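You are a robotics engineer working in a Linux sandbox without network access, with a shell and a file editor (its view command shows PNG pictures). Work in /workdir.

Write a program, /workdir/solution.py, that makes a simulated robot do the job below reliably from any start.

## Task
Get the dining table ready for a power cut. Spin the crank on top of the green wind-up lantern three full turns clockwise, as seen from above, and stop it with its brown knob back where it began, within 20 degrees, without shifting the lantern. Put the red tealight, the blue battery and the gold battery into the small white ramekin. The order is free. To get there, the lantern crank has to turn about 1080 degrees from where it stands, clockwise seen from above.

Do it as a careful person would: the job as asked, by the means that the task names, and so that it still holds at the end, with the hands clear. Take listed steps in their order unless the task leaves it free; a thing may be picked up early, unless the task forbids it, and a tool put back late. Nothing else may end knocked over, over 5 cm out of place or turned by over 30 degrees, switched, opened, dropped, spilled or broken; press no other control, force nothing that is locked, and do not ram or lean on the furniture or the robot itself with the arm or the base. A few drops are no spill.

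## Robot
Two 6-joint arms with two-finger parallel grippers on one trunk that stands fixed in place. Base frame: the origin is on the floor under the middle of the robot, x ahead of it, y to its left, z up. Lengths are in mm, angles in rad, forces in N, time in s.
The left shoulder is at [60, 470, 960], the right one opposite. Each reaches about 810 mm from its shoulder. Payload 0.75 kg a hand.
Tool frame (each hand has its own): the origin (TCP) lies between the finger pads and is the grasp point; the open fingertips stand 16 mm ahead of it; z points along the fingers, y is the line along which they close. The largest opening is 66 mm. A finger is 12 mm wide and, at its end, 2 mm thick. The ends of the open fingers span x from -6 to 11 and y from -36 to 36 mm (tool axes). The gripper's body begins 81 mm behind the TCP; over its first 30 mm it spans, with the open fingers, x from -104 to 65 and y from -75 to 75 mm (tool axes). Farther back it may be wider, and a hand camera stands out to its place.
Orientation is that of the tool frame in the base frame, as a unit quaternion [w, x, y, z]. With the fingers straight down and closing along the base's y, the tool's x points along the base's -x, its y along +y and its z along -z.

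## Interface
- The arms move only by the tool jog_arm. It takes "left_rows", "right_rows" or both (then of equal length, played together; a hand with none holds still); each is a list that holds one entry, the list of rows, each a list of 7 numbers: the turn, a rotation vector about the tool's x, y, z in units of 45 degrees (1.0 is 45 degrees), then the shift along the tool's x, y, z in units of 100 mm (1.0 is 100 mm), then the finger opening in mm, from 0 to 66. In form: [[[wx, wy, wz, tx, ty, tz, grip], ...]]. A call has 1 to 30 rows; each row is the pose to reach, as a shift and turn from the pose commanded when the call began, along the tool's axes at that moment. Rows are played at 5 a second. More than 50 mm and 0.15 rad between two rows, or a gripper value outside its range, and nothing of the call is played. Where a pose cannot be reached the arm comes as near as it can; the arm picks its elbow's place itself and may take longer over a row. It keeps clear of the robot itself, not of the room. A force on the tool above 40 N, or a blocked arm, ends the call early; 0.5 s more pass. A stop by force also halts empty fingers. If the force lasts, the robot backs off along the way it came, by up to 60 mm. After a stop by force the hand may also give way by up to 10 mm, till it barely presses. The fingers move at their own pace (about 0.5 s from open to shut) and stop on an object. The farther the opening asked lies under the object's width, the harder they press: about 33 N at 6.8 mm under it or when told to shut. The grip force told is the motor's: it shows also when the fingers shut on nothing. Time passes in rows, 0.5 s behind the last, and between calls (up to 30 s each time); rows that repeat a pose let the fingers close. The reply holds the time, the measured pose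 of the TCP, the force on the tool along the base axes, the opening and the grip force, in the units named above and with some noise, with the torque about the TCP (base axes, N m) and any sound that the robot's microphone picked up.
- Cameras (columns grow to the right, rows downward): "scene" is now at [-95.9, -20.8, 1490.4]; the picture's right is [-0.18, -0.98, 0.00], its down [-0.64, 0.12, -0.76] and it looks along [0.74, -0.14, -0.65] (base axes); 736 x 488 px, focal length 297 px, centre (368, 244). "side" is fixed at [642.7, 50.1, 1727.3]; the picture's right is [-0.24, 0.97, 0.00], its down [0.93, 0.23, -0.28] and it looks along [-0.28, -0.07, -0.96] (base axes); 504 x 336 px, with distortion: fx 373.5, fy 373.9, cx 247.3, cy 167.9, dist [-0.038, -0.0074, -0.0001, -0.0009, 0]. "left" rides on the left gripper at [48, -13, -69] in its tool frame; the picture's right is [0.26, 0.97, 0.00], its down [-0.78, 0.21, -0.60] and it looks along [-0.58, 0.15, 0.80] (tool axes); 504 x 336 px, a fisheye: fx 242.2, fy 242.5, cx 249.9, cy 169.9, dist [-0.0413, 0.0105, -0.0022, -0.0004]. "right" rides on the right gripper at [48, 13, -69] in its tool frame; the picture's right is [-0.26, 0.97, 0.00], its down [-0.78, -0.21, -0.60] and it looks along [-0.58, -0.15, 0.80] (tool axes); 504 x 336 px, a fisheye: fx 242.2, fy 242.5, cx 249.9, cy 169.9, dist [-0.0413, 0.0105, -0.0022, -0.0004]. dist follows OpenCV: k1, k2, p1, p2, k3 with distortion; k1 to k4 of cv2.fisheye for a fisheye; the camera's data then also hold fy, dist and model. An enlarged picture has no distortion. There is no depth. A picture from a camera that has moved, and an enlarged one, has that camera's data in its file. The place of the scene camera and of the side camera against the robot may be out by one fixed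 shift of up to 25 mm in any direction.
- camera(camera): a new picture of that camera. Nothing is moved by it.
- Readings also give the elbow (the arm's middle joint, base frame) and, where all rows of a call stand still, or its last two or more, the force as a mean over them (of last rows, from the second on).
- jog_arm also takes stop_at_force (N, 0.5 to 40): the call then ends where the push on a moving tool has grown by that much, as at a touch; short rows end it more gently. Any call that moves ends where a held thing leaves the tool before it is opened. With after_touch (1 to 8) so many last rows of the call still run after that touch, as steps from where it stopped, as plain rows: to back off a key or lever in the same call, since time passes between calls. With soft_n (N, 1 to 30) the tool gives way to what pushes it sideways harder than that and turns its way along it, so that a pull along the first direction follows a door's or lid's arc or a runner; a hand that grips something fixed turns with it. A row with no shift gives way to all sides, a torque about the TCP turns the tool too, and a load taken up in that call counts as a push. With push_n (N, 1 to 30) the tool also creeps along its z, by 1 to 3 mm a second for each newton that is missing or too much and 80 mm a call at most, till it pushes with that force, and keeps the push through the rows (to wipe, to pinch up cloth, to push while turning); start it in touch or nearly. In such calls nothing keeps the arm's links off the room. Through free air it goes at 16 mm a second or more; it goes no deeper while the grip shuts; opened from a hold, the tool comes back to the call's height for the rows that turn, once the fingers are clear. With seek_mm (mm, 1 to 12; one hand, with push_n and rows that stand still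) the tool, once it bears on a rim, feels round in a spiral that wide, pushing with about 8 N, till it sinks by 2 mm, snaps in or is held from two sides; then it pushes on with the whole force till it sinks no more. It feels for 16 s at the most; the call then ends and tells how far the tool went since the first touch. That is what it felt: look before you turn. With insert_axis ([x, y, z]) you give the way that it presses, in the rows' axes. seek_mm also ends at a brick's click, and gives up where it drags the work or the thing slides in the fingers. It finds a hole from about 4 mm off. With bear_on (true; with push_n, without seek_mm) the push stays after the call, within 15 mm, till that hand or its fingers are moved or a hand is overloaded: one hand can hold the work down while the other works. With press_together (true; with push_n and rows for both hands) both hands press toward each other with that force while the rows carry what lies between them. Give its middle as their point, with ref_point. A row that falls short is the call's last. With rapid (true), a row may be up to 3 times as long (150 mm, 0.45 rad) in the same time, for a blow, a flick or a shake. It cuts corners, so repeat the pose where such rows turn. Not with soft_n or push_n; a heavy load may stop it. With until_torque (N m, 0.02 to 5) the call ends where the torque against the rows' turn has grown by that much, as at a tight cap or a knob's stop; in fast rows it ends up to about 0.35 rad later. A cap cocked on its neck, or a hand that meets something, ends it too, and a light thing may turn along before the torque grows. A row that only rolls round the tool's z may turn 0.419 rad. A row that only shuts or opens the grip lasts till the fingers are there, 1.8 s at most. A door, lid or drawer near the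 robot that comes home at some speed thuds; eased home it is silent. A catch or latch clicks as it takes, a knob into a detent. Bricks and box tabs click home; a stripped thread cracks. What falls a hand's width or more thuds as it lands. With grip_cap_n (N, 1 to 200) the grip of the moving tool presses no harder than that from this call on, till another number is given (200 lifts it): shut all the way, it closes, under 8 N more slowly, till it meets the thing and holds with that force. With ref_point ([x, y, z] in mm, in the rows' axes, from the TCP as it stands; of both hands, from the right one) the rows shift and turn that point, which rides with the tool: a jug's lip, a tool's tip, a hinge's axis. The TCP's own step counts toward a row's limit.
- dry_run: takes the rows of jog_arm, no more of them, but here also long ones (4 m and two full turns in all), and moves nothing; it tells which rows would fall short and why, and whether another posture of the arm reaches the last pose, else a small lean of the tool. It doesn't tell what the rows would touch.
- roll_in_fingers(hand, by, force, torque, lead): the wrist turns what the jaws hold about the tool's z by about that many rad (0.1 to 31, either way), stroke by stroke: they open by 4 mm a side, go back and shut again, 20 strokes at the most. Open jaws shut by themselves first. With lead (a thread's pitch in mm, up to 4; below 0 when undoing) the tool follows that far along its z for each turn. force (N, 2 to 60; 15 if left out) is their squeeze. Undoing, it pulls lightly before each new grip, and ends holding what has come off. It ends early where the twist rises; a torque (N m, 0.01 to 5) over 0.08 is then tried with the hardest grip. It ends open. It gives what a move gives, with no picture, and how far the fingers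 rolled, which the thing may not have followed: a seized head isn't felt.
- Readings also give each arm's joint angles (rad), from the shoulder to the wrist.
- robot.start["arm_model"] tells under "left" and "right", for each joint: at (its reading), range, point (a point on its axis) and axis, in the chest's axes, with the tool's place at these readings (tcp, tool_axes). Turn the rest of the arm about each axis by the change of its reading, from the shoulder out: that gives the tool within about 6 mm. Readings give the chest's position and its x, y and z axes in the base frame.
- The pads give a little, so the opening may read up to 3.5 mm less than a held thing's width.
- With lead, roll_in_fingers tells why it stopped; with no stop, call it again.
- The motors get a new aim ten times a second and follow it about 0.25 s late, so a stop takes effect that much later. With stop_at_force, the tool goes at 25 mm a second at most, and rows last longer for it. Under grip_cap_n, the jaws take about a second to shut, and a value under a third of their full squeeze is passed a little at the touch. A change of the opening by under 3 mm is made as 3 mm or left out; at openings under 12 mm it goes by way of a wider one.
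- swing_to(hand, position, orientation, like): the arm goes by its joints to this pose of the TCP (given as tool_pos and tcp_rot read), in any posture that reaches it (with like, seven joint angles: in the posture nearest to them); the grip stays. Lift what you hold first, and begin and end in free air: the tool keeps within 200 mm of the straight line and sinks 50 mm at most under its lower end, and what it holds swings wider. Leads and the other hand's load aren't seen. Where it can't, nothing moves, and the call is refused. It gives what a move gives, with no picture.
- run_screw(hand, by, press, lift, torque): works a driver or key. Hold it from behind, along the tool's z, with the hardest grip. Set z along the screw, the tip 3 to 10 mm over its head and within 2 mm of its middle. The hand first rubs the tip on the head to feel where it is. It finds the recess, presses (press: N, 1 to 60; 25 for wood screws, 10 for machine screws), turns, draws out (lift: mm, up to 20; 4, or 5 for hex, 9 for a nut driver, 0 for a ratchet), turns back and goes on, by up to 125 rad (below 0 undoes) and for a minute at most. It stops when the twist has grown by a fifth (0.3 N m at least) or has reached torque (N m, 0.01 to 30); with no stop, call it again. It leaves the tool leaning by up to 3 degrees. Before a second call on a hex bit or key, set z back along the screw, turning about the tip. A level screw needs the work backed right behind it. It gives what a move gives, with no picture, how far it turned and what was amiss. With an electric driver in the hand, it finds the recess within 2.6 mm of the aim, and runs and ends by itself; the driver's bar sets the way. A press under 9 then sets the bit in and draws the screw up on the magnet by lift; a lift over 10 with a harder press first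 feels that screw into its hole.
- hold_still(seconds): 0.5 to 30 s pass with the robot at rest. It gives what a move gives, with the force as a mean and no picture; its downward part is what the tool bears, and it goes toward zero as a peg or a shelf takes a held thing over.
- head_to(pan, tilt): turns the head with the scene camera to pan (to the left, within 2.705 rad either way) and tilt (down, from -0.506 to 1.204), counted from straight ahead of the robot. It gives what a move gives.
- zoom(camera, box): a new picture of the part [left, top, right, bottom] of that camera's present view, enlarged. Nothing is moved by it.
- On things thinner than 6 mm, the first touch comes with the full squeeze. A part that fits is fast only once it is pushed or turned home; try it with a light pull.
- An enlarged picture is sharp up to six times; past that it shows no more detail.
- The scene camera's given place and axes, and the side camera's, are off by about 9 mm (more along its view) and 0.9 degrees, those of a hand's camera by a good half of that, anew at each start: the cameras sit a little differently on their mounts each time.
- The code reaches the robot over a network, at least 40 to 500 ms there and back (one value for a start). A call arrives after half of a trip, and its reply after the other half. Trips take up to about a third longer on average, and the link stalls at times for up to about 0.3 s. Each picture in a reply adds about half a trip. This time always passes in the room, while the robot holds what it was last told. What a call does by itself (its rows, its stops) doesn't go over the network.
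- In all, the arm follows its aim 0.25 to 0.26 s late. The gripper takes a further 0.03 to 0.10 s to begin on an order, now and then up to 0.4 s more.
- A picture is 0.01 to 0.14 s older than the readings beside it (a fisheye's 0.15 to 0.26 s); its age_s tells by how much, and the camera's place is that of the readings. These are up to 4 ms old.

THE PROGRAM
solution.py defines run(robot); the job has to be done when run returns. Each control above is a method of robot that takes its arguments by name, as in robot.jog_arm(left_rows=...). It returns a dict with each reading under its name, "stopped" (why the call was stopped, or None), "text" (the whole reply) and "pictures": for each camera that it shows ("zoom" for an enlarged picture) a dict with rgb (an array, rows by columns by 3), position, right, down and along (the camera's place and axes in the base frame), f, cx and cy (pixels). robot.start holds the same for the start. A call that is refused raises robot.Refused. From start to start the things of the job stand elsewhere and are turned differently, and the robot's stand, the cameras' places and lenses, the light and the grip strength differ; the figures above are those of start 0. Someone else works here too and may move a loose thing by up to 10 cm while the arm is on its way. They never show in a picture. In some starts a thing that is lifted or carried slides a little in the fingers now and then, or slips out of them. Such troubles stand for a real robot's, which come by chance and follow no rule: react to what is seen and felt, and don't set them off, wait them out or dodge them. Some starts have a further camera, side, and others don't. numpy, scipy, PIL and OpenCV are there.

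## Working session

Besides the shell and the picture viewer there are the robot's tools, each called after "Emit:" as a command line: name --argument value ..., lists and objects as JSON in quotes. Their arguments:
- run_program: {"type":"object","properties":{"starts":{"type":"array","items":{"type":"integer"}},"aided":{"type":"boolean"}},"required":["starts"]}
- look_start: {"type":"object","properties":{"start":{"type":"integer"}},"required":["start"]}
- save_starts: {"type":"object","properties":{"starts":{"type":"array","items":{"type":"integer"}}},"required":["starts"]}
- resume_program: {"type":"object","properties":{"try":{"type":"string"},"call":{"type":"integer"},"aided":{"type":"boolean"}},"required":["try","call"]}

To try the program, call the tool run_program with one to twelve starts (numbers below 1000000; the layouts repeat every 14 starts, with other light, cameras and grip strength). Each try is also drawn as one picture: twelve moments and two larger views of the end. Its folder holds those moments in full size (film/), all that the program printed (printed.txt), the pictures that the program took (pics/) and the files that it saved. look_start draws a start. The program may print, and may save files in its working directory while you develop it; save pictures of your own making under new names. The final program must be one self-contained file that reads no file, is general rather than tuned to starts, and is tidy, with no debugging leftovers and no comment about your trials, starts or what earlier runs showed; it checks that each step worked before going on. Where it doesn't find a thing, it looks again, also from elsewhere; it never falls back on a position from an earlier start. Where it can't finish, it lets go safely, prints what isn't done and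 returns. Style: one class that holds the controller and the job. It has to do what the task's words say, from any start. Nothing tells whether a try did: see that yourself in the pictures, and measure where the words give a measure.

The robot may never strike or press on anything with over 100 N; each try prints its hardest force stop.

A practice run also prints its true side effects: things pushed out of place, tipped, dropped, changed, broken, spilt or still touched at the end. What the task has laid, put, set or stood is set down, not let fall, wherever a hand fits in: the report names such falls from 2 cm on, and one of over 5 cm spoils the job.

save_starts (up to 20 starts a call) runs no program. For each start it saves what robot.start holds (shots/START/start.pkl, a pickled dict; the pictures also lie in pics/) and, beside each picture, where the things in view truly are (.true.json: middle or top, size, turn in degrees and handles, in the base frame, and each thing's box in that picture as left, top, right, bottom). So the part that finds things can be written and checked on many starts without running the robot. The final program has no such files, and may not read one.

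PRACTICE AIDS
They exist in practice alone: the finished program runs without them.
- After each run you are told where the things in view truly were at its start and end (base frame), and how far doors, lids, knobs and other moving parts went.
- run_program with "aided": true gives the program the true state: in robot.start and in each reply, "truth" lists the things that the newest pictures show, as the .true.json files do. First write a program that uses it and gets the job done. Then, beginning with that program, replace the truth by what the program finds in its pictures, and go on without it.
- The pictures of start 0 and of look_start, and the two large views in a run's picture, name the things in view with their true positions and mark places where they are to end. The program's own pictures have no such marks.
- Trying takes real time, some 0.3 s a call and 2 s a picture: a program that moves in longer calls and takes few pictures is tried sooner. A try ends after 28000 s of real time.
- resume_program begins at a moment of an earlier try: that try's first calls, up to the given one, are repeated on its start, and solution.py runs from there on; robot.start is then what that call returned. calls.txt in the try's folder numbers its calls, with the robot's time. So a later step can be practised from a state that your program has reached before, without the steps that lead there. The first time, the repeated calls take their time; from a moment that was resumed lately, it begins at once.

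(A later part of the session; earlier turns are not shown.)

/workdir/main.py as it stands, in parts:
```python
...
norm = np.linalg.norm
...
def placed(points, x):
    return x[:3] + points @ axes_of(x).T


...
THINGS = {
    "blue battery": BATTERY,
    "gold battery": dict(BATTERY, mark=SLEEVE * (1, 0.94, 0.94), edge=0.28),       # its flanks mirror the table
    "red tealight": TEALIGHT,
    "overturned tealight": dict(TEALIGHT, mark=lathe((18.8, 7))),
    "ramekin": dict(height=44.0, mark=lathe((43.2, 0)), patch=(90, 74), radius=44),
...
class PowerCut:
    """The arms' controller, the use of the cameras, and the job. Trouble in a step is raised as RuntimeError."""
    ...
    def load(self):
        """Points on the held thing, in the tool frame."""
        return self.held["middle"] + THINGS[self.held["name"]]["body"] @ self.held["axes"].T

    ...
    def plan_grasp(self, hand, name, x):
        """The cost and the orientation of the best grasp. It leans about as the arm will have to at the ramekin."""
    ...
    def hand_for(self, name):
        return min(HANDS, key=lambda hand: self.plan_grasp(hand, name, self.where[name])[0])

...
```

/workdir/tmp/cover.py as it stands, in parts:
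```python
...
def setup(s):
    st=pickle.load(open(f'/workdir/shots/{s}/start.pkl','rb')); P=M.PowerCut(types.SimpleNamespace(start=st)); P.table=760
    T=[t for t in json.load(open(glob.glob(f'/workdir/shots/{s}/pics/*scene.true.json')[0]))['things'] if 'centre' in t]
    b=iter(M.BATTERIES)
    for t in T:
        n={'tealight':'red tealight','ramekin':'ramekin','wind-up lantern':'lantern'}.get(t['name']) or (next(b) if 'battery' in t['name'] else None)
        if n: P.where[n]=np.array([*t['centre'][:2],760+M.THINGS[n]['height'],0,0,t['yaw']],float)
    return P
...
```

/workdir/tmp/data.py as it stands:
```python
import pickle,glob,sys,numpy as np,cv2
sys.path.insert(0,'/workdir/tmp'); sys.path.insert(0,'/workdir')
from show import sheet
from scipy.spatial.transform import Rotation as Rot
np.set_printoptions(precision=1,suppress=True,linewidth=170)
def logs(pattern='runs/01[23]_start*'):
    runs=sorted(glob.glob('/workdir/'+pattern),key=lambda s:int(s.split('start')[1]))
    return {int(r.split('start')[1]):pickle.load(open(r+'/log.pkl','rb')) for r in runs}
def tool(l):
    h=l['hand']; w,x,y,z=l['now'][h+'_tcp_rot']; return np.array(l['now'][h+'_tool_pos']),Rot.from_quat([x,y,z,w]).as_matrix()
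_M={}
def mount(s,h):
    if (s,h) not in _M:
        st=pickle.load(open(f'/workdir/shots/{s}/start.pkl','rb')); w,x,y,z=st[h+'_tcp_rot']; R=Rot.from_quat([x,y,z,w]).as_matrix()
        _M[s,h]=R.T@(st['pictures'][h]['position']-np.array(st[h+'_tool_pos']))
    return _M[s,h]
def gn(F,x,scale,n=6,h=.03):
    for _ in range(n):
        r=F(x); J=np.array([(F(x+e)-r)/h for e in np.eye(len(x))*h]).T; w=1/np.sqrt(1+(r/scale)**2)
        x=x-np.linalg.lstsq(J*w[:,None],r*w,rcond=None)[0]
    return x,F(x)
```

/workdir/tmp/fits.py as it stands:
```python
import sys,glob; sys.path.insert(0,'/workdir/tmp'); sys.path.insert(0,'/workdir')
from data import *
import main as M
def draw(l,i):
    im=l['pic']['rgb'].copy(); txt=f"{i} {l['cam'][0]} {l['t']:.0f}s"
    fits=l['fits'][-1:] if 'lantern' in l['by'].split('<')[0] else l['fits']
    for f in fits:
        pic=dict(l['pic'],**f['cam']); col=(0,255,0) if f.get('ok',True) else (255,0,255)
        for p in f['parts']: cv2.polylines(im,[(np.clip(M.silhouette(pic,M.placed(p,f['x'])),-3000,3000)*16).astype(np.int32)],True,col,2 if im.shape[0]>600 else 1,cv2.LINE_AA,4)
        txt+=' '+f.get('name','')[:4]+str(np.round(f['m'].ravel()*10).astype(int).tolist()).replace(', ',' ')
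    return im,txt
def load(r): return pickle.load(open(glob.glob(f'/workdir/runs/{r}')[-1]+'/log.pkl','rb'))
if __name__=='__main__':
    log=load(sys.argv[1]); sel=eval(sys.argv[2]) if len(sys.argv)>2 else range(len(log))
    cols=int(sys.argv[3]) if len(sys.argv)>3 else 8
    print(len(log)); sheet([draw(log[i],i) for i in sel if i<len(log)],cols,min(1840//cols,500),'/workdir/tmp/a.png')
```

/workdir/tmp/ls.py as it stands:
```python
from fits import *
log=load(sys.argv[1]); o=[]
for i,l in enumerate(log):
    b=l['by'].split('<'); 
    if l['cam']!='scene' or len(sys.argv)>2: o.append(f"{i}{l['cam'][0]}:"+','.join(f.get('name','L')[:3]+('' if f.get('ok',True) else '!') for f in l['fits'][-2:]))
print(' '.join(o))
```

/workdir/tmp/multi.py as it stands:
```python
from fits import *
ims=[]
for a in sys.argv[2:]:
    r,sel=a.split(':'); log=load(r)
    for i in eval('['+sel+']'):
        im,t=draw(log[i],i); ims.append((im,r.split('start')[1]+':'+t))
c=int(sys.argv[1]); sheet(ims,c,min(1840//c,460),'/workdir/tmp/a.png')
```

View /workdir/runs/041_start23264/film.png

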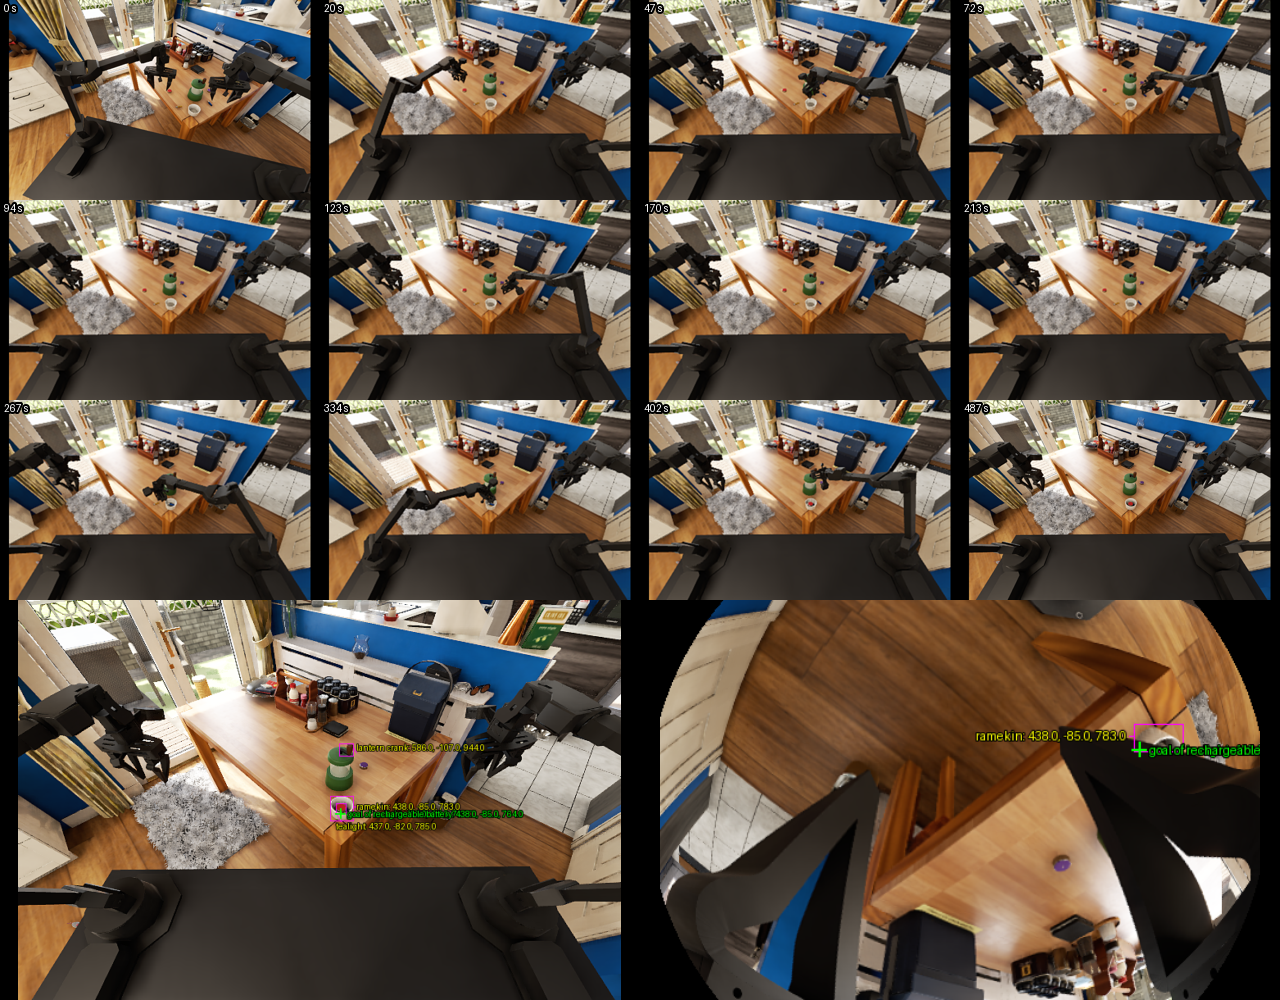

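Emit:
run_program --starts '[40000,41009,42018,43027,44036,45045,46054,47063,48072,49081,50090,51099]'

```text
start 40000: the program ran to its end; ended at 349 s after 202 calls; force stops 0; side effects: none; picture: runs/042_start40000/film.png
truly, at the start (base frame, mm): lantern crank middle [586.0, -36.0, 944.0], turned to 0.0 degrees (shut 0.0, open 360.0); tealight middle [650.0, 275.0, 767.0], turned 149.0 degrees; ramekin top [438.0, -14.0, 764.0], turned -135.0 degrees; rechargeable battery middle [617.0, -240.0, 767.0], turned 154.0 degrees; rechargeable battery middle [545.0, 81.0, 767.0], turned -158.0 degrees; ramekin middle [438.0, -14.0, 783.0], turned -135.0 degrees; wind-up lantern middle [608.0, -14.0, 835.0], turned -135.0 degrees
truly, at the end (base frame, mm): lantern crank middle [590.0, -40.0, 944.0], turned to 1071.0 degrees (shut 0.0, open 360.0); tealight middle [432.0, -20.0, 785.0], turned 131.0 degrees; ramekin top [438.0, -14.0, 764.0], turned -135.0 degrees; rechargeable battery middle [439.0, -7.0, 771.0], turned 154.0 degrees; rechargeable battery middle [431.0, -25.0, 771.0], turned 151.0 degrees
truly, parts that move: lantern crank turns from 0 (shut) to 360 (open) degrees: 0 at the start, 0 to 1071 on the way, 1071 at the end; lunch bag flap turns from 0 (shut) to 140 (open) degrees: -0 at the start, -0 to -0 on the way, -0 at the end; wallet flap turns from 0 (shut) to 175 (open) degrees: -0 at the start, -0 to -0 on the way, -0 at the end; salt mill top turns from 0 (shut) to 360 (open) degrees: 0 at the start, 0 to 0 on the way, 0 at the end
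Done.

start 41009: the program ran to its end; ended at 381 s after 217 calls; force stops 0; side effects: none; picture: runs/042_start41009/film.png
truly, at the start (base frame, mm): lantern crank middle [551.0, -71.0, 944.0], turned to 0.0 degrees (shut 0.0, open 360.0); tealight middle [533.0, 188.0, 767.0], turned -39.0 degrees; ramekin top [403.0, -49.0, 764.0], turned -135.0 degrees; rechargeable battery middle [482.0, -207.0, 767.0], turned 14.0 degrees; rechargeable battery middle [433.0, 61.0, 767.0], turned 142.0 degrees; ramekin middle [403.0, -49.0, 783.0], turned -135.0 degrees; wind-up lantern middle [573.0, -49.0, 835.0], turned -135.0 degrees
truly, at the end (base frame, mm): lantern crank middle [553.0, -74.0, 944.0], turned to 1076.2 degrees (shut 0.0, open 360.0); tealight middle [409.0, -52.0, 785.0], turned -40.0 degrees; ramekin top [403.0, -49.0, 764.0], turned -135.0 degrees; rechargeable battery middle [397.0, -45.0, 771.0], turned 55.0 degrees; rechargeable battery middle [417.0, -58.0, 771.0], turned 61.0 degrees
truly, parts that move: lantern crank turns from 0 (shut) to 360 (open) degrees: 0 at the start, 0 to 1076.2 on the way, 1076.2 at the end; salt mill top turns from 0 (shut) to 360 (open) degrees: 0 at the start, 0 to 0 on the way, 0 at the end; lunch bag flap turns from 0 (shut) to 140 (open) degrees: -0 at the start, -0 to -0 on the way, -0 at the end; wallet flap turns from 0 (shut) to 175 (open) degrees: -0 at the start, -0 to -0 on the way, -0 at the end
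Done.

start 42018: the program ran to its end; ended at 321 s after 206 calls; force stops 0; side effects: none; picture: runs/042_start42018/film.png
truly, at the start (base frame, mm): lantern crank middle [622.0, -1.0, 944.0], turned to 0.0 degrees (shut 0.0, open 360.0); tealight middle [552.0, 134.0, 767.0], turned 58.0 degrees; ramekin top [474.0, 21.0, 764.0], turned -135.0 degrees; rechargeable battery middle [538.0, -98.0, 767.0], turned -96.0 degrees; rechargeable battery middle [595.0, 263.0, 767.0], turned 80.0 degrees; ramekin middle [474.0, 21.0, 783.0], turned -135.0 degrees; wind-up lantern middle [643.0, 21.0, 835.0], turned -135.0 degrees
truly, at the end (base frame, mm): lantern crank middle [622.0, -1.0, 944.0], turned to 1078.9 degrees (shut 0.0, open 360.0); tealight middle [476.0, 18.0, 785.0], turned 8.0 degrees; ramekin top [474.0, 21.0, 764.0], turned -135.0 degrees; rechargeable battery middle [486.0, 24.0, 771.0], turned -91.0 degrees; rechargeable battery middle [467.0, 16.0, 771.0], turned 89.0 degrees
truly, parts that move: lantern crank turns from 0 (shut) to 360 (open) degrees: 0 at the start, 0 to 1078.9 on the way, 1078.9 at the end; wallet flap turns from 0 (shut) to 175 (open) degrees: -0 at the start, -0 to -0 on the way, -0 at the end; salt mill top turns from 0 (shut) to 360 (open) degrees: 0 at the start, 0 to 0 on the way, 0 at the end
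Done.

start 43027: the program ran to its end; ended at 395 s after 203 calls; force stops 0; side effects: none; picture: runs/042_start43027/film.png
truly, at the start (base frame, mm): lantern crank middle [551.0, -1.0, 944.0], turned to 0.0 degrees (shut 0.0, open 360.0); tealight middle [489.0, 113.0, 767.0], turned 176.0 degrees; ramekin top [403.0, 21.0, 764.0], turned -135.0 degrees; rechargeable battery middle [540.0, -199.0, 767.0], turned -82.0 degrees; rechargeable battery middle [502.0, 195.0, 767.0], turned -94.0 degrees; ramekin middle [403.0, 21.0, 783.0], turned -135.0 degrees; wind-up lantern middle [573.0, 21.0, 835.0], turned -135.0 degrees
truly, at the end (base frame, mm): lantern crank middle [549.0, 0.0, 944.0], turned to 1082.2 degrees (shut 0.0, open 360.0); tealight middle [405.0, 26.0, 785.0], turned -143.0 degrees; ramekin top [403.0, 21.0, 764.0], turned -135.0 degrees; rechargeable battery middle [416.0, 27.0, 771.0], turned -71.0 degrees; rechargeable battery middle [395.0, 21.0, 771.0], turned -70.0 degrees
truly, parts that move: lantern crank turns from 0 (shut) to 360 (open) degrees: 0 at the start, 0 to 1082.2 on the way, 1082.2 at the end; salt mill top turns from 0 (shut) to 360 (open) degrees: 0 at the start, 0 to 0 on the way, 0 at the end; lunch bag flap turns from 0 (shut) to 140 (open) degrees: -0 at the start, -0 to -0 on the way, -0 at the end; wallet flap turns from 0 (shut) to 175 (open) degrees: -0 at the start, -0 to -0 on the way, -0 at the end
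Done.

start 44036: the program ran to its end; ended at 428 s after 221 calls; force stops 0; side effects: none; picture: runs/042_start44036/film.png
truly, at the start (base frame, mm): lantern crank middle [551.0, -71.0, 944.0], turned to 0.0 degrees (shut 0.0, open 360.0); tealight middle [597.0, 109.0, 767.0], turned 118.0 degrees; ramekin top [403.0, -49.0, 764.0], turned -135.0 degrees; rechargeable battery middle [552.0, -160.0, 767.0], turned 153.0 degrees; rechargeable battery middle [535.0, 190.0, 767.0], turned -132.0 degrees; ramekin middle [403.0, -49.0, 783.0], turned -135.0 degrees; wind-up lantern middle [573.0, -49.0, 835.0], turned -135.0 degrees
truly, at the end (base frame, mm): lantern crank middle [552.0, -73.0, 944.0], turned to 1075.6 degrees (shut 0.0, open 360.0); tealight middle [407.0, -56.0, 785.0], turned 88.0 degrees; ramekin top [403.0, -49.0, 764.0], turned -135.0 degrees; rechargeable battery middle [396.0, -51.0, 771.0], turned -110.0 degrees; rechargeable battery middle [419.0, -53.0, 771.0], turned -101.0 degrees
truly, parts that move: lantern crank turns from 0 (shut) to 360 (open) degrees: 0 at the start, 0 to 1075.6 on the way, 1075.6 at the end; lunch bag flap turns from 0 (shut) to 140 (open) degrees: -0 at the start, -0 to -0 on the way, -0 at the end; wallet flap turns from 0 (shut) to 175 (open) degrees: -0 at the start, -0 to -0 on the way, -0 at the end; salt mill top turns from 0 (shut) to 360 (open) degrees: 0 at the start, 0 to 0 on the way, 0 at the end
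Trouble: the gold battery isn't where it was
Done.

start 45045: the program ran to its end; ended at 315 s after 203 calls; force stops 0; side effects: none; picture: runs/042_start45045/film.png
truly, at the start (base frame, mm): lantern crank middle [551.0, -1.0, 944.0], turned to 0.0 degrees (shut 0.0, open 360.0); tealight middle [581.0, 153.0, 767.0], turned -126.0 degrees; ramekin top [403.0, 21.0, 764.0], turned -135.0 degrees; rechargeable battery middle [465.0, -129.0, 767.0], turned 102.0 degrees; rechargeable battery middle [444.0, 83.0, 767.0], turned -29.0 degrees; ramekin middle [403.0, 21.0, 783.0], turned -135.0 degrees; wind-up lantern middle [573.0, 21.0, 835.0], turned -135.0 degrees
truly, at the end (base frame, mm): lantern crank middle [552.0, -2.0, 944.0], turned to 1076.8 degrees (shut 0.0, open 360.0); tealight middle [401.0, 28.0, 785.0], turned -161.0 degrees; ramekin top [401.0, 20.0, 764.0], turned -134.0 degrees; rechargeable battery middle [411.0, 34.0, 771.0], turned 144.0 degrees; rechargeable battery middle [395.0, 19.0, 771.0], turned -32.0 degrees
truly, parts that move: lantern crank turns from 0 (shut) to 360 (open) degrees: 0 at the start, 0 to 1076.8 on the way, 1076.8 at the end; salt mill top turns from 0 (shut) to 360 (open) degrees: 0 at the start, 0 to 0 on the way, 0 at the end; wallet flap turns from 0 (shut) to 175 (open) degrees: -0 at the start, -0 to -0 on the way, -0 at the end
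Done.

start 46054: the program ran to its end; ended at 429 s after 224 calls; force stops 0; side effects: none; picture: runs/042_start46054/film.png
truly, at the start (base frame, mm): lantern crank middle [551.0, -71.0, 944.0], turned to 0.0 degrees (shut 0.0, open 360.0); tealight middle [525.0, 94.0, 767.0], turned -131.0 degrees; ramekin top [403.0, -49.0, 764.0], turned -135.0 degrees; rechargeable battery middle [622.0, -249.0, 767.0], turned -149.0 degrees; rechargeable battery middle [459.0, 104.0, 767.0], turned -152.0 degrees; ramekin middle [403.0, -49.0, 783.0], turned -135.0 degrees; wind-up lantern middle [573.0, -49.0, 835.0], turned -135.0 degrees
truly, at the end (base frame, mm): lantern crank middle [550.0, -71.0, 944.0], turned to 1081.2 degrees (shut 0.0, open 360.0); tealight middle [403.0, -48.0, 785.0], turned -161.0 degrees; ramekin top [403.0, -49.0, 764.0], turned -135.0 degrees; rechargeable battery middle [397.0, -35.0, 771.0], turned -158.0 degrees; rechargeable battery middle [408.0, -61.0, 771.0], turned -160.0 degrees
truly, parts that move: lantern crank turns from 0 (shut) to 360 (open) degrees: 0 at the start, 0 to 1081.2 on the way, 1081.2 at the end; salt mill top turns from 0 (shut) to 360 (open) degrees: 0 at the start, 0 to 0 on the way, 0 at the end; lunch bag flap turns from 0 (shut) to 140 (open) degrees: -0 at the start, -0 to -0 on the way, -0 at the end; wallet flap turns from 0 (shut) to 175 (open) degrees: -0 at the start, -0 to -0 on the way, -0 at the end; lunch bag strap turns from 0 (shut) to 90 (open) degrees: -8 at the start, -8 to -8 on the way, -8 at the end
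Trouble: the gold battery isn't where it was
Done.

start 47063: the program ran to its end; ended at 376 s after 200 calls; force stops 0; side effects: none; picture: runs/042_start47063/film.png
truly, at the start (base frame, mm): lantern crank middle [586.0, 35.0, 944.0], turned to 0.0 degrees (shut 0.0, open 360.0); tealight middle [595.0, 235.0, 767.0], turned 70.0 degrees; ramekin top [438.0, 57.0, 764.0], turned -135.0 degrees; rechargeable battery middle [514.0, -66.0, 767.0], turned 175.0 degrees; rechargeable battery middle [487.0, 168.0, 767.0], turned -156.0 degrees; ramekin middle [438.0, 57.0, 783.0], turned -135.0 degrees; wind-up lantern middle [608.0, 57.0, 835.0], turned -135.0 degrees
truly, at the end (base frame, mm): lantern crank middle [586.0, 34.0, 944.0], turned to 1077.8 degrees (shut 0.0, open 360.0); tealight middle [436.0, 57.0, 785.0], turned 50.0 degrees; ramekin top [438.0, 56.0, 764.0], turned -135.0 degrees; rechargeable battery middle [438.0, 68.0, 771.0], turned 180.0 degrees; rechargeable battery middle [439.0, 48.0, 771.0], turned -176.0 degrees
truly, parts that move: lantern crank turns from 0 (shut) to 360 (open) degrees: 0 at the start, 0 to 1077.8 on the way, 1077.8 at the end; salt mill top turns from 0 (shut) to 360 (open) degrees: 0 at the start, 0 to 0 on the way, 0 at the end; wallet flap turns from 0 (shut) to 175 (open) degrees: -0 at the start, -0 to -0 on the way, -0 at the end
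Done.

start 48072: the program ran to its end; ended at 513 s after 339 calls; force stops 0; side effects: none; picture: runs/042_start48072/film.png
truly, at the start (base frame, mm): lantern crank middle [586.0, -107.0, 944.0], turned to 0.0 degrees (shut 0.0, open 360.0); tealight middle [609.0, 131.0, 767.0], turned 51.0 degrees; ramekin top [438.0, -85.0, 764.0], turned -135.0 degrees; rechargeable battery middle [552.0, -204.0, 767.0], turned 35.0 degrees; rechargeable battery middle [457.0, 27.0, 767.0], turned 115.0 degrees; ramekin middle [438.0, -85.0, 783.0], turned -135.0 degrees; wind-up lantern middle [608.0, -85.0, 835.0], turned -135.0 degrees
truly, at the end (base frame, mm): lantern crank middle [588.0, -109.0, 944.0], turned to 1073.1 degrees (shut 0.0, open 360.0); tealight middle [443.0, -97.0, 785.0], turned 33.0 degrees; ramekin top [440.0, -93.0, 764.0], turned -139.0 degrees; rechargeable battery middle [451.0, -103.0, 771.0], turned 56.0 degrees; rechargeable battery middle [432.0, -90.0, 771.0], turned 80.0 degrees; ramekin middle [440.0, -93.0, 783.0], turned -139.0 degrees
truly, parts that move: lantern crank turns from 0 (shut) to 360 (open) degrees: 0 at the start, 0 to 1073.1 on the way, 1073.1 at the end; lunch bag flap turns from 0 (shut) to 140 (open) degrees: -0 at the start, -0 to -0 on the way, -0 at the end; wallet flap turns from 0 (shut) to 175 (open) degrees: -0 at the start, -0 to -0 on the way, -0 at the end; salt mill top turns from 0 (shut) to 360 (open) degrees: 0 at the start, 0 to 0 on the way, 0 at the end
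Trouble: the right arm stopped: stopped in row 4 (right hand): the held thing left the tool; the commanded pose is now the measured one
Trouble: the gold battery isn't where it was
Trouble: the left hand finds no grasp on the gold battery
Trouble: the left hand finds no grasp on the gold battery
Trouble: the left arm stopped: stopped in row 3 (left hand): the held thing left the tool; the commanded pose is now the measured one
Done.

start 49081: the program ran to its end; ended at 325 s after 200 calls; force stops 0; side effects: none; picture: runs/042_start49081/film.png
truly, at the start (base frame, mm): lantern crank middle [586.0, -36.0, 944.0], turned to 0.0 degrees (shut 0.0, open 360.0); tealight middle [537.0, 152.0, 767.0], turned 61.0 degrees; ramekin top [438.0, -14.0, 764.0], turned -135.0 degrees; rechargeable battery middle [540.0, -173.0, 767.0], turned 108.0 degrees; rechargeable battery middle [554.0, 87.0, 767.0], turned -161.0 degrees; ramekin middle [438.0, -14.0, 783.0], turned -135.0 degrees; wind-up lantern middle [608.0, -14.0, 835.0], turned -135.0 degrees
truly, at the end (base frame, mm): lantern crank middle [588.0, -39.0, 944.0], turned to 1073.6 degrees (shut 0.0, open 360.0); tealight middle [437.0, -20.0, 785.0], turned 50.0 degrees; ramekin top [438.0, -14.0, 764.0], turned -135.0 degrees; rechargeable battery middle [443.0, -8.0, 771.0], turned 148.0 degrees; rechargeable battery middle [429.0, -28.0, 771.0], turned 146.0 degrees
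truly, parts that move: lantern crank turns from 0 (shut) to 360 (open) degrees: 0 at the start, 0 to 1073.6 on the way, 1073.6 at the end; wallet flap turns from 0 (shut) to 175 (open) degrees: -0 at the start, -0 to -0 on the way, -0 at the end; salt mill top turns from 0 (shut) to 360 (open) degrees: 0 at the start, 0 to 0 on the way, 0 at the end
Done.

start 50090: the program ran to its end; ended at 360 s after 224 calls; force stops 0; side effects: none; picture: runs/042_start50090/film.png
truly, at the start (base frame, mm): lantern crank middle [586.0, -107.0, 944.0], turned to 0.0 degrees (shut 0.0, open 360.0); tealight middle [549.0, 120.0, 767.0], turned 123.0 degrees; ramekin top [438.0, -85.0, 764.0], turned -135.0 degrees; rechargeable battery middle [619.0, -195.0, 767.0], turned 44.0 degrees; rechargeable battery middle [515.0, -11.0, 767.0], turned -44.0 degrees; ramekin middle [438.0, -85.0, 783.0], turned -135.0 degrees; wind-up lantern middle [608.0, -85.0, 835.0], turned -135.0 degrees
truly, at the end (base frame, mm): lantern crank middle [587.0, -110.0, 944.0], turned to 1073.6 degrees (shut 0.0, open 360.0); tealight middle [438.0, -86.0, 785.0], turned 103.0 degrees; ramekin top [438.0, -85.0, 764.0], turned -135.0 degrees; rechargeable battery middle [429.0, -84.0, 771.0], turned 92.0 degrees; rechargeable battery middle [450.0, -83.0, 771.0], turned -87.0 degrees
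truly, parts that move: lantern crank turns from 0 (shut) to 360 (open) degrees: 0 at the start, 0 to 1073.6 on the way, 1073.6 at the end; lunch bag flap turns from 0 (shut) to 140 (open) degrees: -0 at the start, -0 to -0 on the way, -0 at the end; wallet flap turns from 0 (shut) to 175 (open) degrees: -0 at the start, -0 to -0 on the way, -0 at the end; salt mill top turns from 0 (shut) to 360 (open) degrees: 0 at the start, 0 to 0 on the way, 0 at the end
Trouble: the gold battery isn't where it was
Done.

start 51099: the program ran to its end; ended at 368 s after 205 calls; force stops 0; side effects: none; picture: runs/042_start51099/film.png
truly, at the start (base frame, mm): lantern crank middle [586.0, -36.0, 944.0], turned to 0.0 degrees (shut 0.0, open 360.0); tealight middle [679.0, 204.0, 767.0], turned -90.0 degrees; ramekin top [438.0, -14.0, 764.0], turned -135.0 degrees; rechargeable battery middle [574.0, -218.0, 767.0], turned -80.0 degrees; rechargeable battery middle [453.0, 95.0, 767.0], turned -69.0 degrees; ramekin middle [438.0, -14.0, 783.0], turned -135.0 degrees; wind-up lantern middle [608.0, -14.0, 835.0], turned -135.0 degrees
truly, at the end (base frame, mm): lantern crank middle [585.0, -36.0, 944.0], turned to 1081.7 degrees (shut 0.0, open 360.0); tealight middle [436.0, -15.0, 785.0], turned -122.0 degrees; ramekin top [434.0, -14.0, 764.0], turned -136.0 degrees; rechargeable battery middle [424.0, -11.0, 771.0], turned -113.0 degrees; rechargeable battery middle [448.0, -16.0, 771.0], turned -104.0 degrees
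truly, parts that move: lantern crank turns from 0 (shut) to 360 (open) degrees: 0 at the start, 0 to 1081.7 on the way, 1081.7 at the end; salt mill top turns from 0 (shut) to 360 (open) degrees: 0 at the start, 0 to 0 on the way, 0 at the end; lunch bag flap turns from 0 (shut) to 140 (open) degrees: -0 at the start, -0 to -0 on the way, -0 at the end; wallet flap turns from 0 (shut) to 175 (open) degrees: -0 at the start, -0 to -0 on the way, -0 at the end
Done.
```

```bash
cd /workdir; cat runs/042_start48072/notes.txt runs/042_start40000/notes.txt; cd tmp; python ls.py 042_start48072 all
```

```text
table [762,760,764] [3,0] [-2,2] [-1,1]
blue r n2 [15,-4] td-1 F[-3,-2,10] w13 rel [8,-5,6] [5,7] in [8,-6,0,427]
gold r n2 [-5,-12] td1 F[16,18,11] w0 rel [18,108,32] [-5,-11] in [7,-6,0,789]
in [7,-6,0,1147]
in [8,-5,0,1508]
in [7,-6,0,1869]
gold l n2 [-40,-4] td1 F[18,-18,-10] w0 rel [-7,6,63] [-28,22] in [12,-9,0,2216] [-8,6,0,440]
red  l n2 [-25,0] td-0 F[15,-9,9] w36 rel [3,-5,25] [-35,0] in [12,-9,0,2216] [-9,4,0,799] [-3,2,26,44]
0 104 291 463 652 822 1012 (1075)
table [758,757,758] [1,0] [0,1] [-3,2]
gold l n2 [-24,-16] td3 F[2,-4,8] w13 rel [-7,-9,8] [-15,-14] in [-8,-8,0,512]
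blue r n2 [-10,4] td2 F[-7,-2,5] w13 rel [2,8,6] [5,14] in [-10,-11,0,871] [-1,7,0,513]
red  l n2 [-15,0] td1 F[-27,9,4] w36 rel [-4,-3,22] [-15,-7] in [-10,-11,0,871] [1,8,0,874] [-9,-2,23,62]
0 103 290 463 647 827 1008 (1074)
0s:L,L 1s: 2s:L 3s:blu 4s:gol 5s:red 6l: 7l: 8l:L,L 9l:L 10r: 11r: 12r:L,L 13r:L 14s: 15s:L 16s:blu 17s:gol 18s:red 19s: 20s:L 21s:blu 22s:gol 23s:red 24r:blu 25r:blu 26r:L 27r:blu 28r:L 29r:blu 30s: 31s:L 32s:gol 33s:red 34r:gol 35r:gol 36s: 37s:L 38s:gol 39s:red 40r:L 41r:blu 42r:gol!,gol 43r:gol 44r:gol! 45s: 46s:L 47s:red 48r:L 49r:blu 50r:gol! 51r: 52l: 53l:gol 54s: 55s:L 56s:red 57r:L 58r:blu 59r:gol! 60r: 61r:gol! 62r: 63r:gol 64l:gol 65s: 66s:L 67s:red 68r:L 69r:blu 70r:gol! 71r: 72r:gol! 73r: 74r:gol!,gol 75l:gol 76l:gol 77l:L 78l:gol 79s: 80s:L 81s:red 82r:L 83r:blu 84r:gol!,gol 85s: 86s:L 87s:red 88l:red 89l:red 90l:L 91l:red 92l:L 93l:blu! 94l:gol 95l:red 96s:L,L 97r:L,L 98r:L,L 99r:L,L 100r:L,L 101r:L,L 102r:L,L 103r:L,L 104r:L,L 105r:L,L 106r:L,L 107s: 108s:L
```

```bash
cd /workdir/tmp; python multi.py 4 042_start48072:43,44,46,53,63,64,75,76,77,78,82,92; grep -n "left the tool" -B3 -A2 ../runs/042_start48072/calls.txt | cut -c1-260 | head -30
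```

```text
(no output)
```

View /workdir/tmp/a.png

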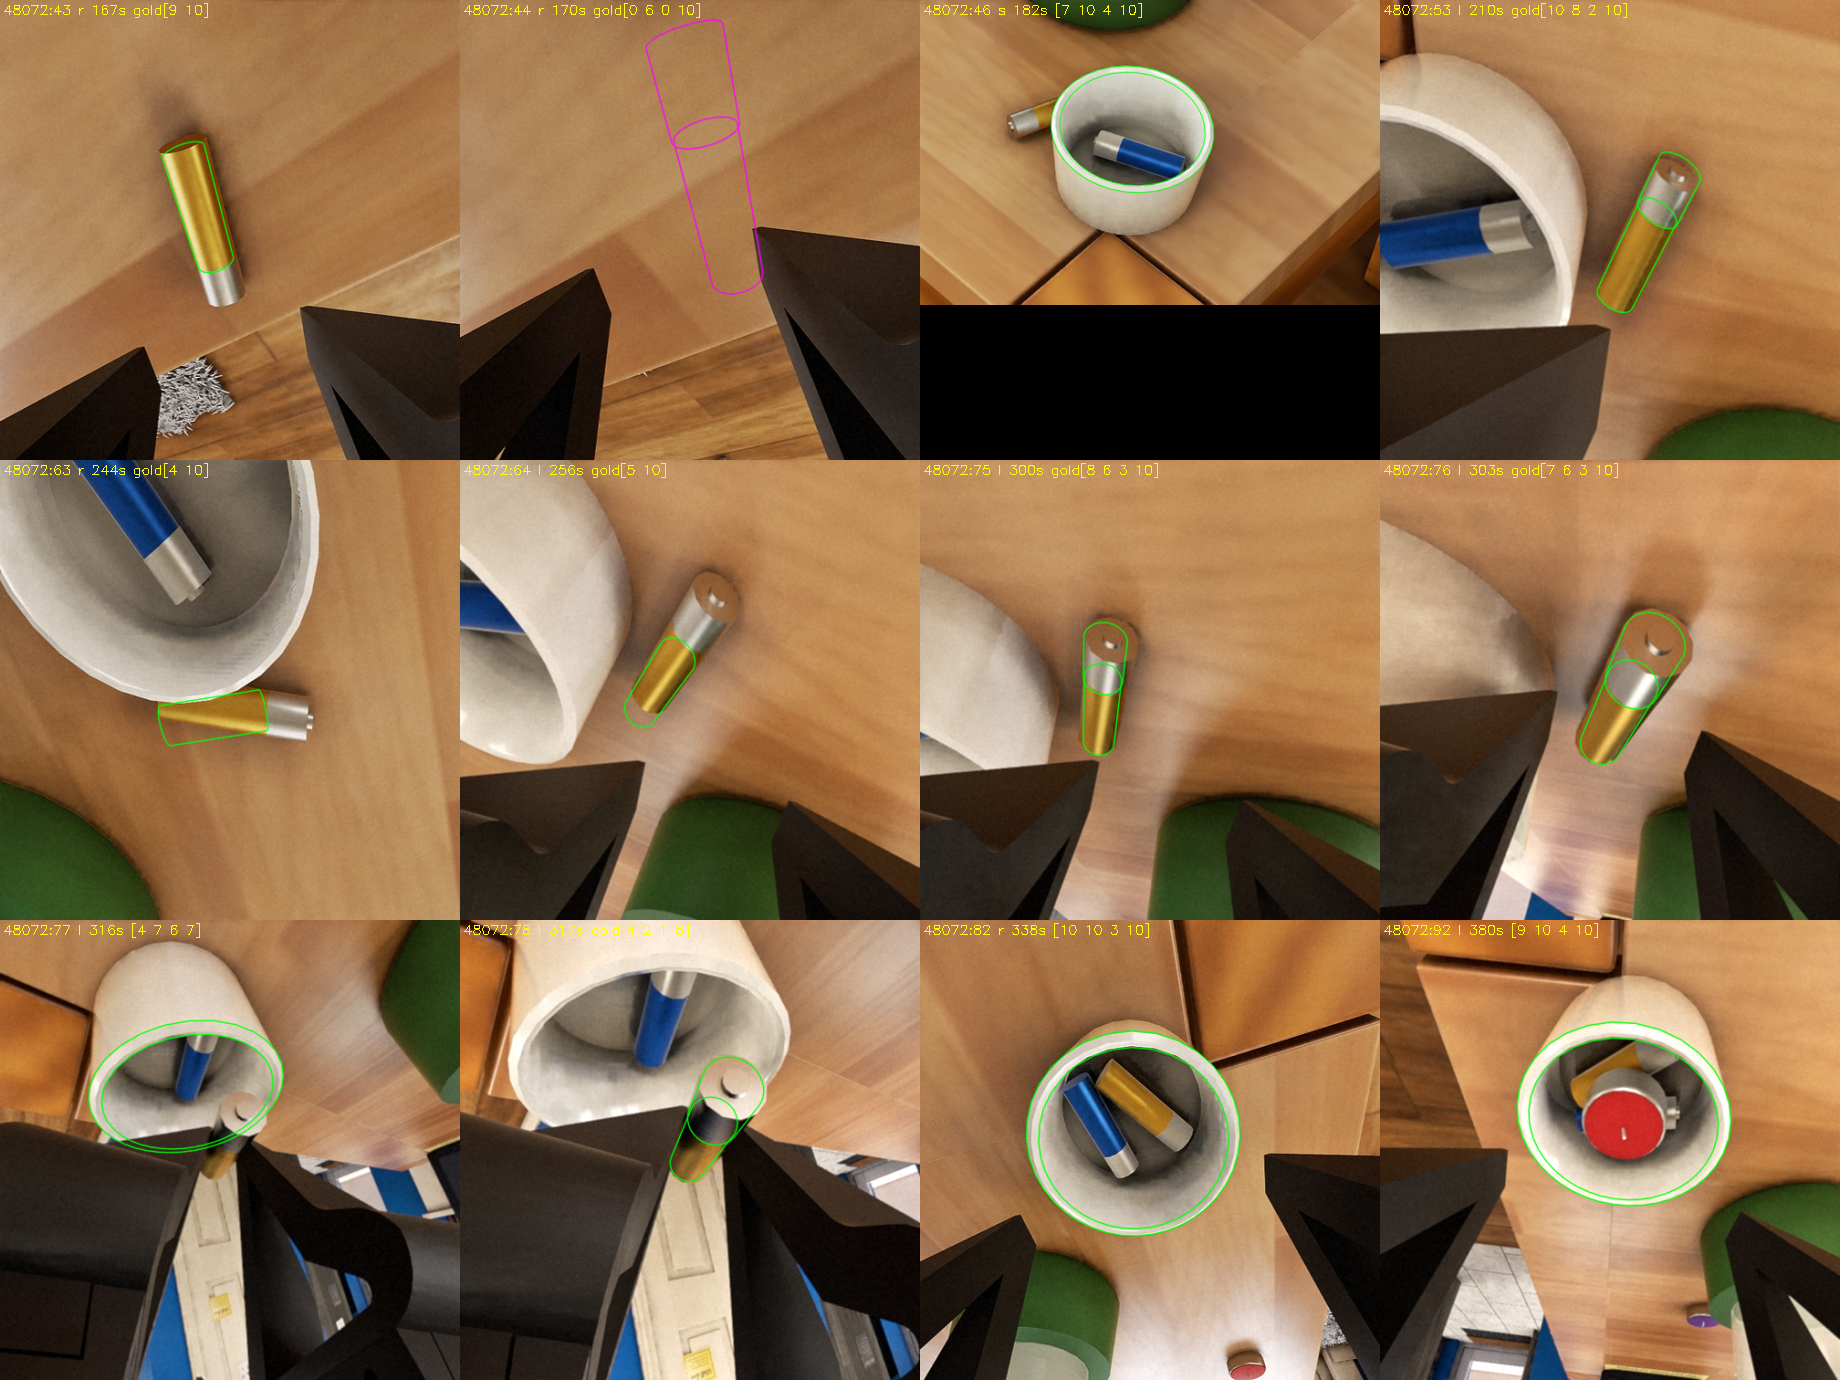

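```bash
cd /workdir/tmp; ls; ls ../shots | head -30; nproc; head -20 fits.py
```

```text
a.png
adj.py
b.png
bat.py
carry.py
cover.pkl
cover.py
cover2.py
data.py
ed.py
edit1.py
edit10.py
edit11.py
edit12.py
edit13.py
edit14.py
edit15.py
edit16.py
edit17.py
edit18.py
edit19.py
edit2.py
edit20.py
edit21.py
edit3.py
edit4.py
edit5.py
edit6.py
edit7.py
edit8.py
edit9.py
fing.pkl
fing.py
fing2.py
fing3.py
fits.py
fr.py
k.py
lan.py
ls.py
main_v1.py
main_v2.py
main_v3.py
main_v4.py
main_v5.py
mont.py
multi.py
obj.py
obs.pkl
obs.py
off.py
ram.py
ramcases.pkl
scene0.png
scene1.png
scene2.png
show.py
summ.py
t0.py
t1.py
t10.py
t11.py
t12.py
t13.py
t14.py
t15.py
t16.pkl
t16.py
t17.py
t18.pkl
t18.py
t19.py
t2.py
t20.py
t21.py
t22.pkl
t22.py
t23.py
t24.py
t25.py
t26.pkl
t26.py
t27.pkl
t27.py
t28.py
t29.pkl
t29.py
t3.py
t30.py
t31.py
t32.py
t33.py
t34.pkl
t34.py
t4.py
t5.py
t6.py
t7.pkl
t7.py
t8.py
t9.pkl
t9.py
trk.py
trk2.py
ud.py
wcov.py
0
1
10
11
12
13
14
15
16
17
18
19
2
3
4
5
6
7
8
9
2
import sys,glob; sys.path.insert(0,'/workdir/tmp'); sys.path.insert(0,'/workdir')
from data import *
import main as M
def draw(l,i):
    im=l['pic']['rgb'].copy(); txt=f"{i} {l['cam'][0]} {l['t']:.0f}s"
    fits=l['fits'][-1:] if 'lantern' in l['by'].split('<')[0] else l['fits']
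    for f in fits:
        pic=dict(l['pic'],**f['cam']); col=(0,255,0) if f.get('ok',True) else (255,0,255)
        for p in f['parts']: cv2.polylines(im,[(np.clip(M.silhouette(pic,M.placed(p,f['x'])),-3000,3000)*16).astype(np.int32)],True,col,2 if im.shape[0]>600 else 1,cv2.LINE_AA,4)
        txt+=' '+f.get('name','')[:4]+str(np.round(f['m'].ravel()*10).astype(int).tolist()).replace(', ',' ')
    return im,txt
def load(r): return pickle.load(open(glob.glob(f'/workdir/runs/{r}')[-1]+'/log.pkl','rb'))
if __name__=='__main__':
    log=load(sys.argv[1]); sel=eval(sys.argv[2]) if len(sys.argv)>2 else range(len(log))
    cols=int(sys.argv[3]) if len(sys.argv)>3 else 8
    print(len(log)); sheet([draw(log[i],i) for i in sel if i<len(log)],cols,min(1840//cols,500),'/workdir/tmp/a.png')
```

```bash
cd /workdir/tmp; cat cover2.py; cat > cover3.py <<'E'
import sys,pickle,glob,json; sys.path.insert(0,'/workdir')
import numpy as np, cv2, main as M
from multiprocessing import Pool
cv2.setNumThreads(1)
class R: pass
def make(s):
    r=R(); r.start=pickle.load(open(f'/workdir/shots/{s}/start.pkl','rb')); c=M.PowerCut(r); c.table=760.
    T=json.load(open(sorted(glob.glob(f'/workdir/shots/{s}/pics/*scene.true.json'))[0]))
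    return c,T
if __name__=='__main__':
    c,T=make(0); print(json.dumps(T)[:1500])
E
python cover3.py
```

```text
from cover import *
def job(s):
    P=setup(s); W=dict(P.where); P.contents={}; o=[]
    names=[n for n in P.fill_order() if n in W]
    for name in names:
        x=W[name]; P.held=None; P.grip={h:M.THINGS[name]['width']+15 for h in M.HANDS}
        c,R,h=min(((*P.plan_grasp(h,name,x),h) for h in M.HANDS),key=lambda o:o[0])
        P.held=dict(hand=h,name=name,middle=P.grasp_point(name,R),axes=R.T@M.axes_of(x)); P.grip[h]=0; del P.where[name]
        p,Q=P.plan_release(h); m=p+Q@P.held['middle']-W['ramekin'][:3]; A=Q@P.held['axes']; yaw=np.degrees(np.arctan2(A[1,0],A[0,0]))
        P.contents[name]=np.r_[m[:2],-32.8,0,0,yaw]
        o.append('%s (%3d %3d) h%2d y%3d lean%2d slope%2d d%d|'%(h[0],*np.round(m[:2]),m[2]+32.8-14.5*(name=='red tealight'),yaw%180,np.degrees(np.arccos(-Q[2,2])),np.degrees(abs(np.arcsin(A[2,0])) if name in M.BATTERIES else np.arccos(min(1,A[2,2]))),np.linalg.norm(p-200*Q[:,2]-P.shoulder[h])))
    return s,o
if __name__=='__main__':
    with Pool(2) as p:
        for s,o in p.map(job,range(14)): print('%2d'%s,*o)
{"time_s": 0.0, "things": [{"name": "lantern crank", "centre": [586.0, -107.0, 944.0], "handles": [[580.0, -113.0, 955.0]], "moves": "turns", "axis": [0.0, 0.0, -1.0], "pivot": [608.0, -85.0, 910.0], "now": 0.0, "shut_open": [0.0, 360.0], "box": [341, 228, 359, 244]}, {"name": "tealight", "centre": [647.0, 199.0, 767.0], "size": [38.0, 38.0, 15.0], "yaw": 102.0, "tilt": 0, "foot_top_z": [760.0, 775.0]}, {"name": "ramekin", "top": [438.0, -85.0, 764.0], "size": [52.0, 52.0], "yaw": -135.0}, {"name": "rechargeable battery", "centre": [531.0, -230.0, 767.0], "size": [50.0, 15.0, 15.0], "yaw": 134.0, "tilt": 0, "foot_top_z": [760.0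, 775.0], "box": [390, 279, 401, 291]}, {"name": "rechargeable battery", "centre": [555.0, 153.0, 767.0], "size": [50.0, 15.0, 15.0], "yaw": 115.0, "tilt": 0, "foot_top_z": [760.0, 775.0], "box": [265, 292, 282, 303]}, {"name": "ramekin", "centre": [438.0, -85.0, 783.0], "size": [86.0, 84.0, 45.0], "yaw": -135.0, "tilt": 0, "foot_top_z": [760.0, 805.0], "box": [340, 296, 370, 329]}, {"name": "wind-up lantern", "centre": [608.0, -85.0, 835.0], "size": [123.0, 123.0, 150.0], "yaw": -135.0, "tilt": 0, "foot_top_z": [760.0, 910.0], "box": [328, 232, 366, 289]}]}
```

```bash
cd /workdir/tmp; cat cover.py | head -40
```

```text
from fits import *
import json,types,time
from multiprocessing import Pool
cv2.setNumThreads(1)
def setup(s):
    st=pickle.load(open(f'/workdir/shots/{s}/start.pkl','rb')); P=M.PowerCut(types.SimpleNamespace(start=st)); P.table=760
    T=[t for t in json.load(open(glob.glob(f'/workdir/shots/{s}/pics/*scene.true.json')[0]))['things'] if 'centre' in t]
    b=iter(M.BATTERIES)
    for t in T:
        n={'tealight':'red tealight','ramekin':'ramekin','wind-up lantern':'lantern'}.get(t['name']) or (next(b) if 'battery' in t['name'] else None)
        if n: P.where[n]=np.array([*t['centre'][:2],760+M.THINGS[n]['height'],0,0,t['yaw']],float)
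    return P
def job(s):
    P=setup(s); rng=np.random.default_rng(s); W=dict(P.where); out=[]
    for name in [n for n in M.LOOSE if n in W]:
        for k in range(int(sys.argv[1])):
            while True:
                a=rng.uniform(0,7); x=W[name]+np.r_[(k>0)*rng.uniform(60,100)*np.array([np.cos(a),np.sin(a)]),0,0,0,(k>0)*rng.uniform(-30,30)]
                if k==0 or all(np.linalg.norm(x[:2]-w[:2])>M.THINGS[n]['radius']+M.THINGS[name]['radius']+15 for n,w in W.items() if n!=name): break
            P.where=dict(W,**{name:x}); P.held=None; P.contents={}; P.grip={h:M.THINGS[name]['width']+15 for h in M.HANDS}
            c,R,h=min(((*P.plan_grasp(h,name,x),h) for h in M.HANDS),key=lambda o:o[0]); rel=None
            if R is not None:
                P.held=dict(hand=h,name=name,middle=P.grasp_point(name,R),axes=R.T@M.axes_of(x)); P.grip[h]=0; del P.where[name]
                if name=='red tealight': P.contents={n:np.array([0,y,-32.8,0,0,0]) for n,y in zip(M.BATTERIES,(-8,8))}
                try:
                    p,Q=P.plan_release(h); m=p+Q@P.held['middle']-W['ramekin'][:3]; A=Q@P.held['axes']
                    rel=(*m+(0,0,32.8-14.5*(name=='red tealight')),np.degrees(np.arccos(-Q[2,2])),np.degrees(abs(np.arcsin(A[2,0])) if name in M.BATTERIES else np.arccos(min(1,A[2,2]))),np.linalg.norm(p-200*Q[:,2]-P.shoulder[h]))
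                except RuntimeError: pass
            out.append((s,name[:3],k,x[[0,1,5]],h[0],c,None if R is None else np.degrees(np.arccos(-R[2,2])),rel))
    return out
if __name__=='__main__':
    t=time.time()
    with Pool(2) as p: O=sum(p.map(job,range(14)),[])
    print(len(O),time.time()-t); pickle.dump(O,open('cover.pkl','wb'))
    for o in O:
        if o[7] is None or o[7][2]>10 or o[7][4]>15: print(*o[:5],'%.0f'%o[5],o[6] and '%.0f'%o[6],o[7] and np.array(o[7]))
    A=np.array([o[7] for o in O if o[7]]); print(np.percentile(A[:,2:],[50,90,100],axis=0))
```

```bash
cd /workdir/tmp; cat > cover3.py <<'E'
from cover import *
def gaps(name,x,W):
    pts=M.placed(M.THINGS[name]['body'],x)[:,:2]
    return {n:np.linalg.norm(pts-w[:2],axis=1).min()-{'ramekin':41,'lantern':62}.get(n,20) for n,w in W.items() if n!=name}
def job(s):
    P=setup(s); rng=np.random.default_rng(s); W=dict(P.where); out=[]
    for name in [n for n in M.LOOSE if n in W]:
        for k in range(int(sys.argv[1])):
            while True:
                a=rng.uniform(0,7); x=W[name]+np.r_[rng.uniform(50,100)*np.array([np.cos(a),np.sin(a)]),0,0,0,rng.uniform(0,360)]
                g=gaps(name,x,W)
                if min(g.values())>2: break
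            n=min(g,key=g.get)
            if g[n]>45: out.append((s,name[:3],x[[0,1,5]],n[:3],g[n],0,0,0)); continue
            P.where=dict(W,**{name:x}); P.held=None; P.contents={}; P.grip={h:64 for h in M.HANDS}
            for P.tries in (0,1,2,3,4,5,99):
                if P.tries==99: break
                P.grip={h:64 for h in M.HANDS}; h=P.hand_for(name); P.grip[h]=M.THINGS[name]['width']+15
                c,R=P.plan_grasp(h,name,x)
                if R is not None: break
            out.append((s,name[:3],x[[0,1,5]],n[:3],g[n],P.tries,h[0],None if R is None else round(np.degrees(np.arccos(-R[2,2])))))
    return out
if __name__=='__main__':
    t=time.time()
    with Pool(2) as p: O=sum(p.map(job,range(14)),[])
    print(len(O),time.time()-t); pickle.dump(O,open('cover3.pkl','wb'))
    import collections; print(collections.Counter(o[5] for o in O))
    for o in O:
        if o[5]>3: print(o[0],o[1],np.round(o[2]),o[3],round(o[4]),*o[5:])
E
timeout 570 python cover3.py 16
```

```text
672 120.49457168579102
Counter({0: 651, 99: 14, 3: 2, 4: 2, 5: 1, 1: 1, 2: 1})
0 blu [ 562. -142.  329.] lan 3 99 l None
0 blu [ 585. -166.  367.] lan 9 99 l None
1 blu [474. -52.  35.] ram 3 99 l None
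1 red [693.  51. 486.] lan 27 99 l None
1 red [695.  57. 210.] lan 32 99 l None
1 red [684.  55. 231.] lan 22 99 l None
3 gol [368. -10. 216.] ram 4 4 l 36
4 blu [617. -72. -48.] lan 17 99 l None
9 gol [477.  94. 113.] ram 3 4 l 37
10 blu [ 636. -167.  157.] lan 4 99 l None
10 gol [440. -35. 182.] ram 2 5 l 32
11 gol [537.  23.  71.] lan 10 99 l None
12 blu [ 665. -152.  194.] lan 11 99 l None
12 blu [ 710. -163.  361.] lan 42 99 l None
12 blu [ 706. -153.  278.] lan 36 99 l None
12 blu [ 689. -172.  332.] lan 31 99 l None
12 gol [ 531. -104.  122.] lan 7 99 l None
```

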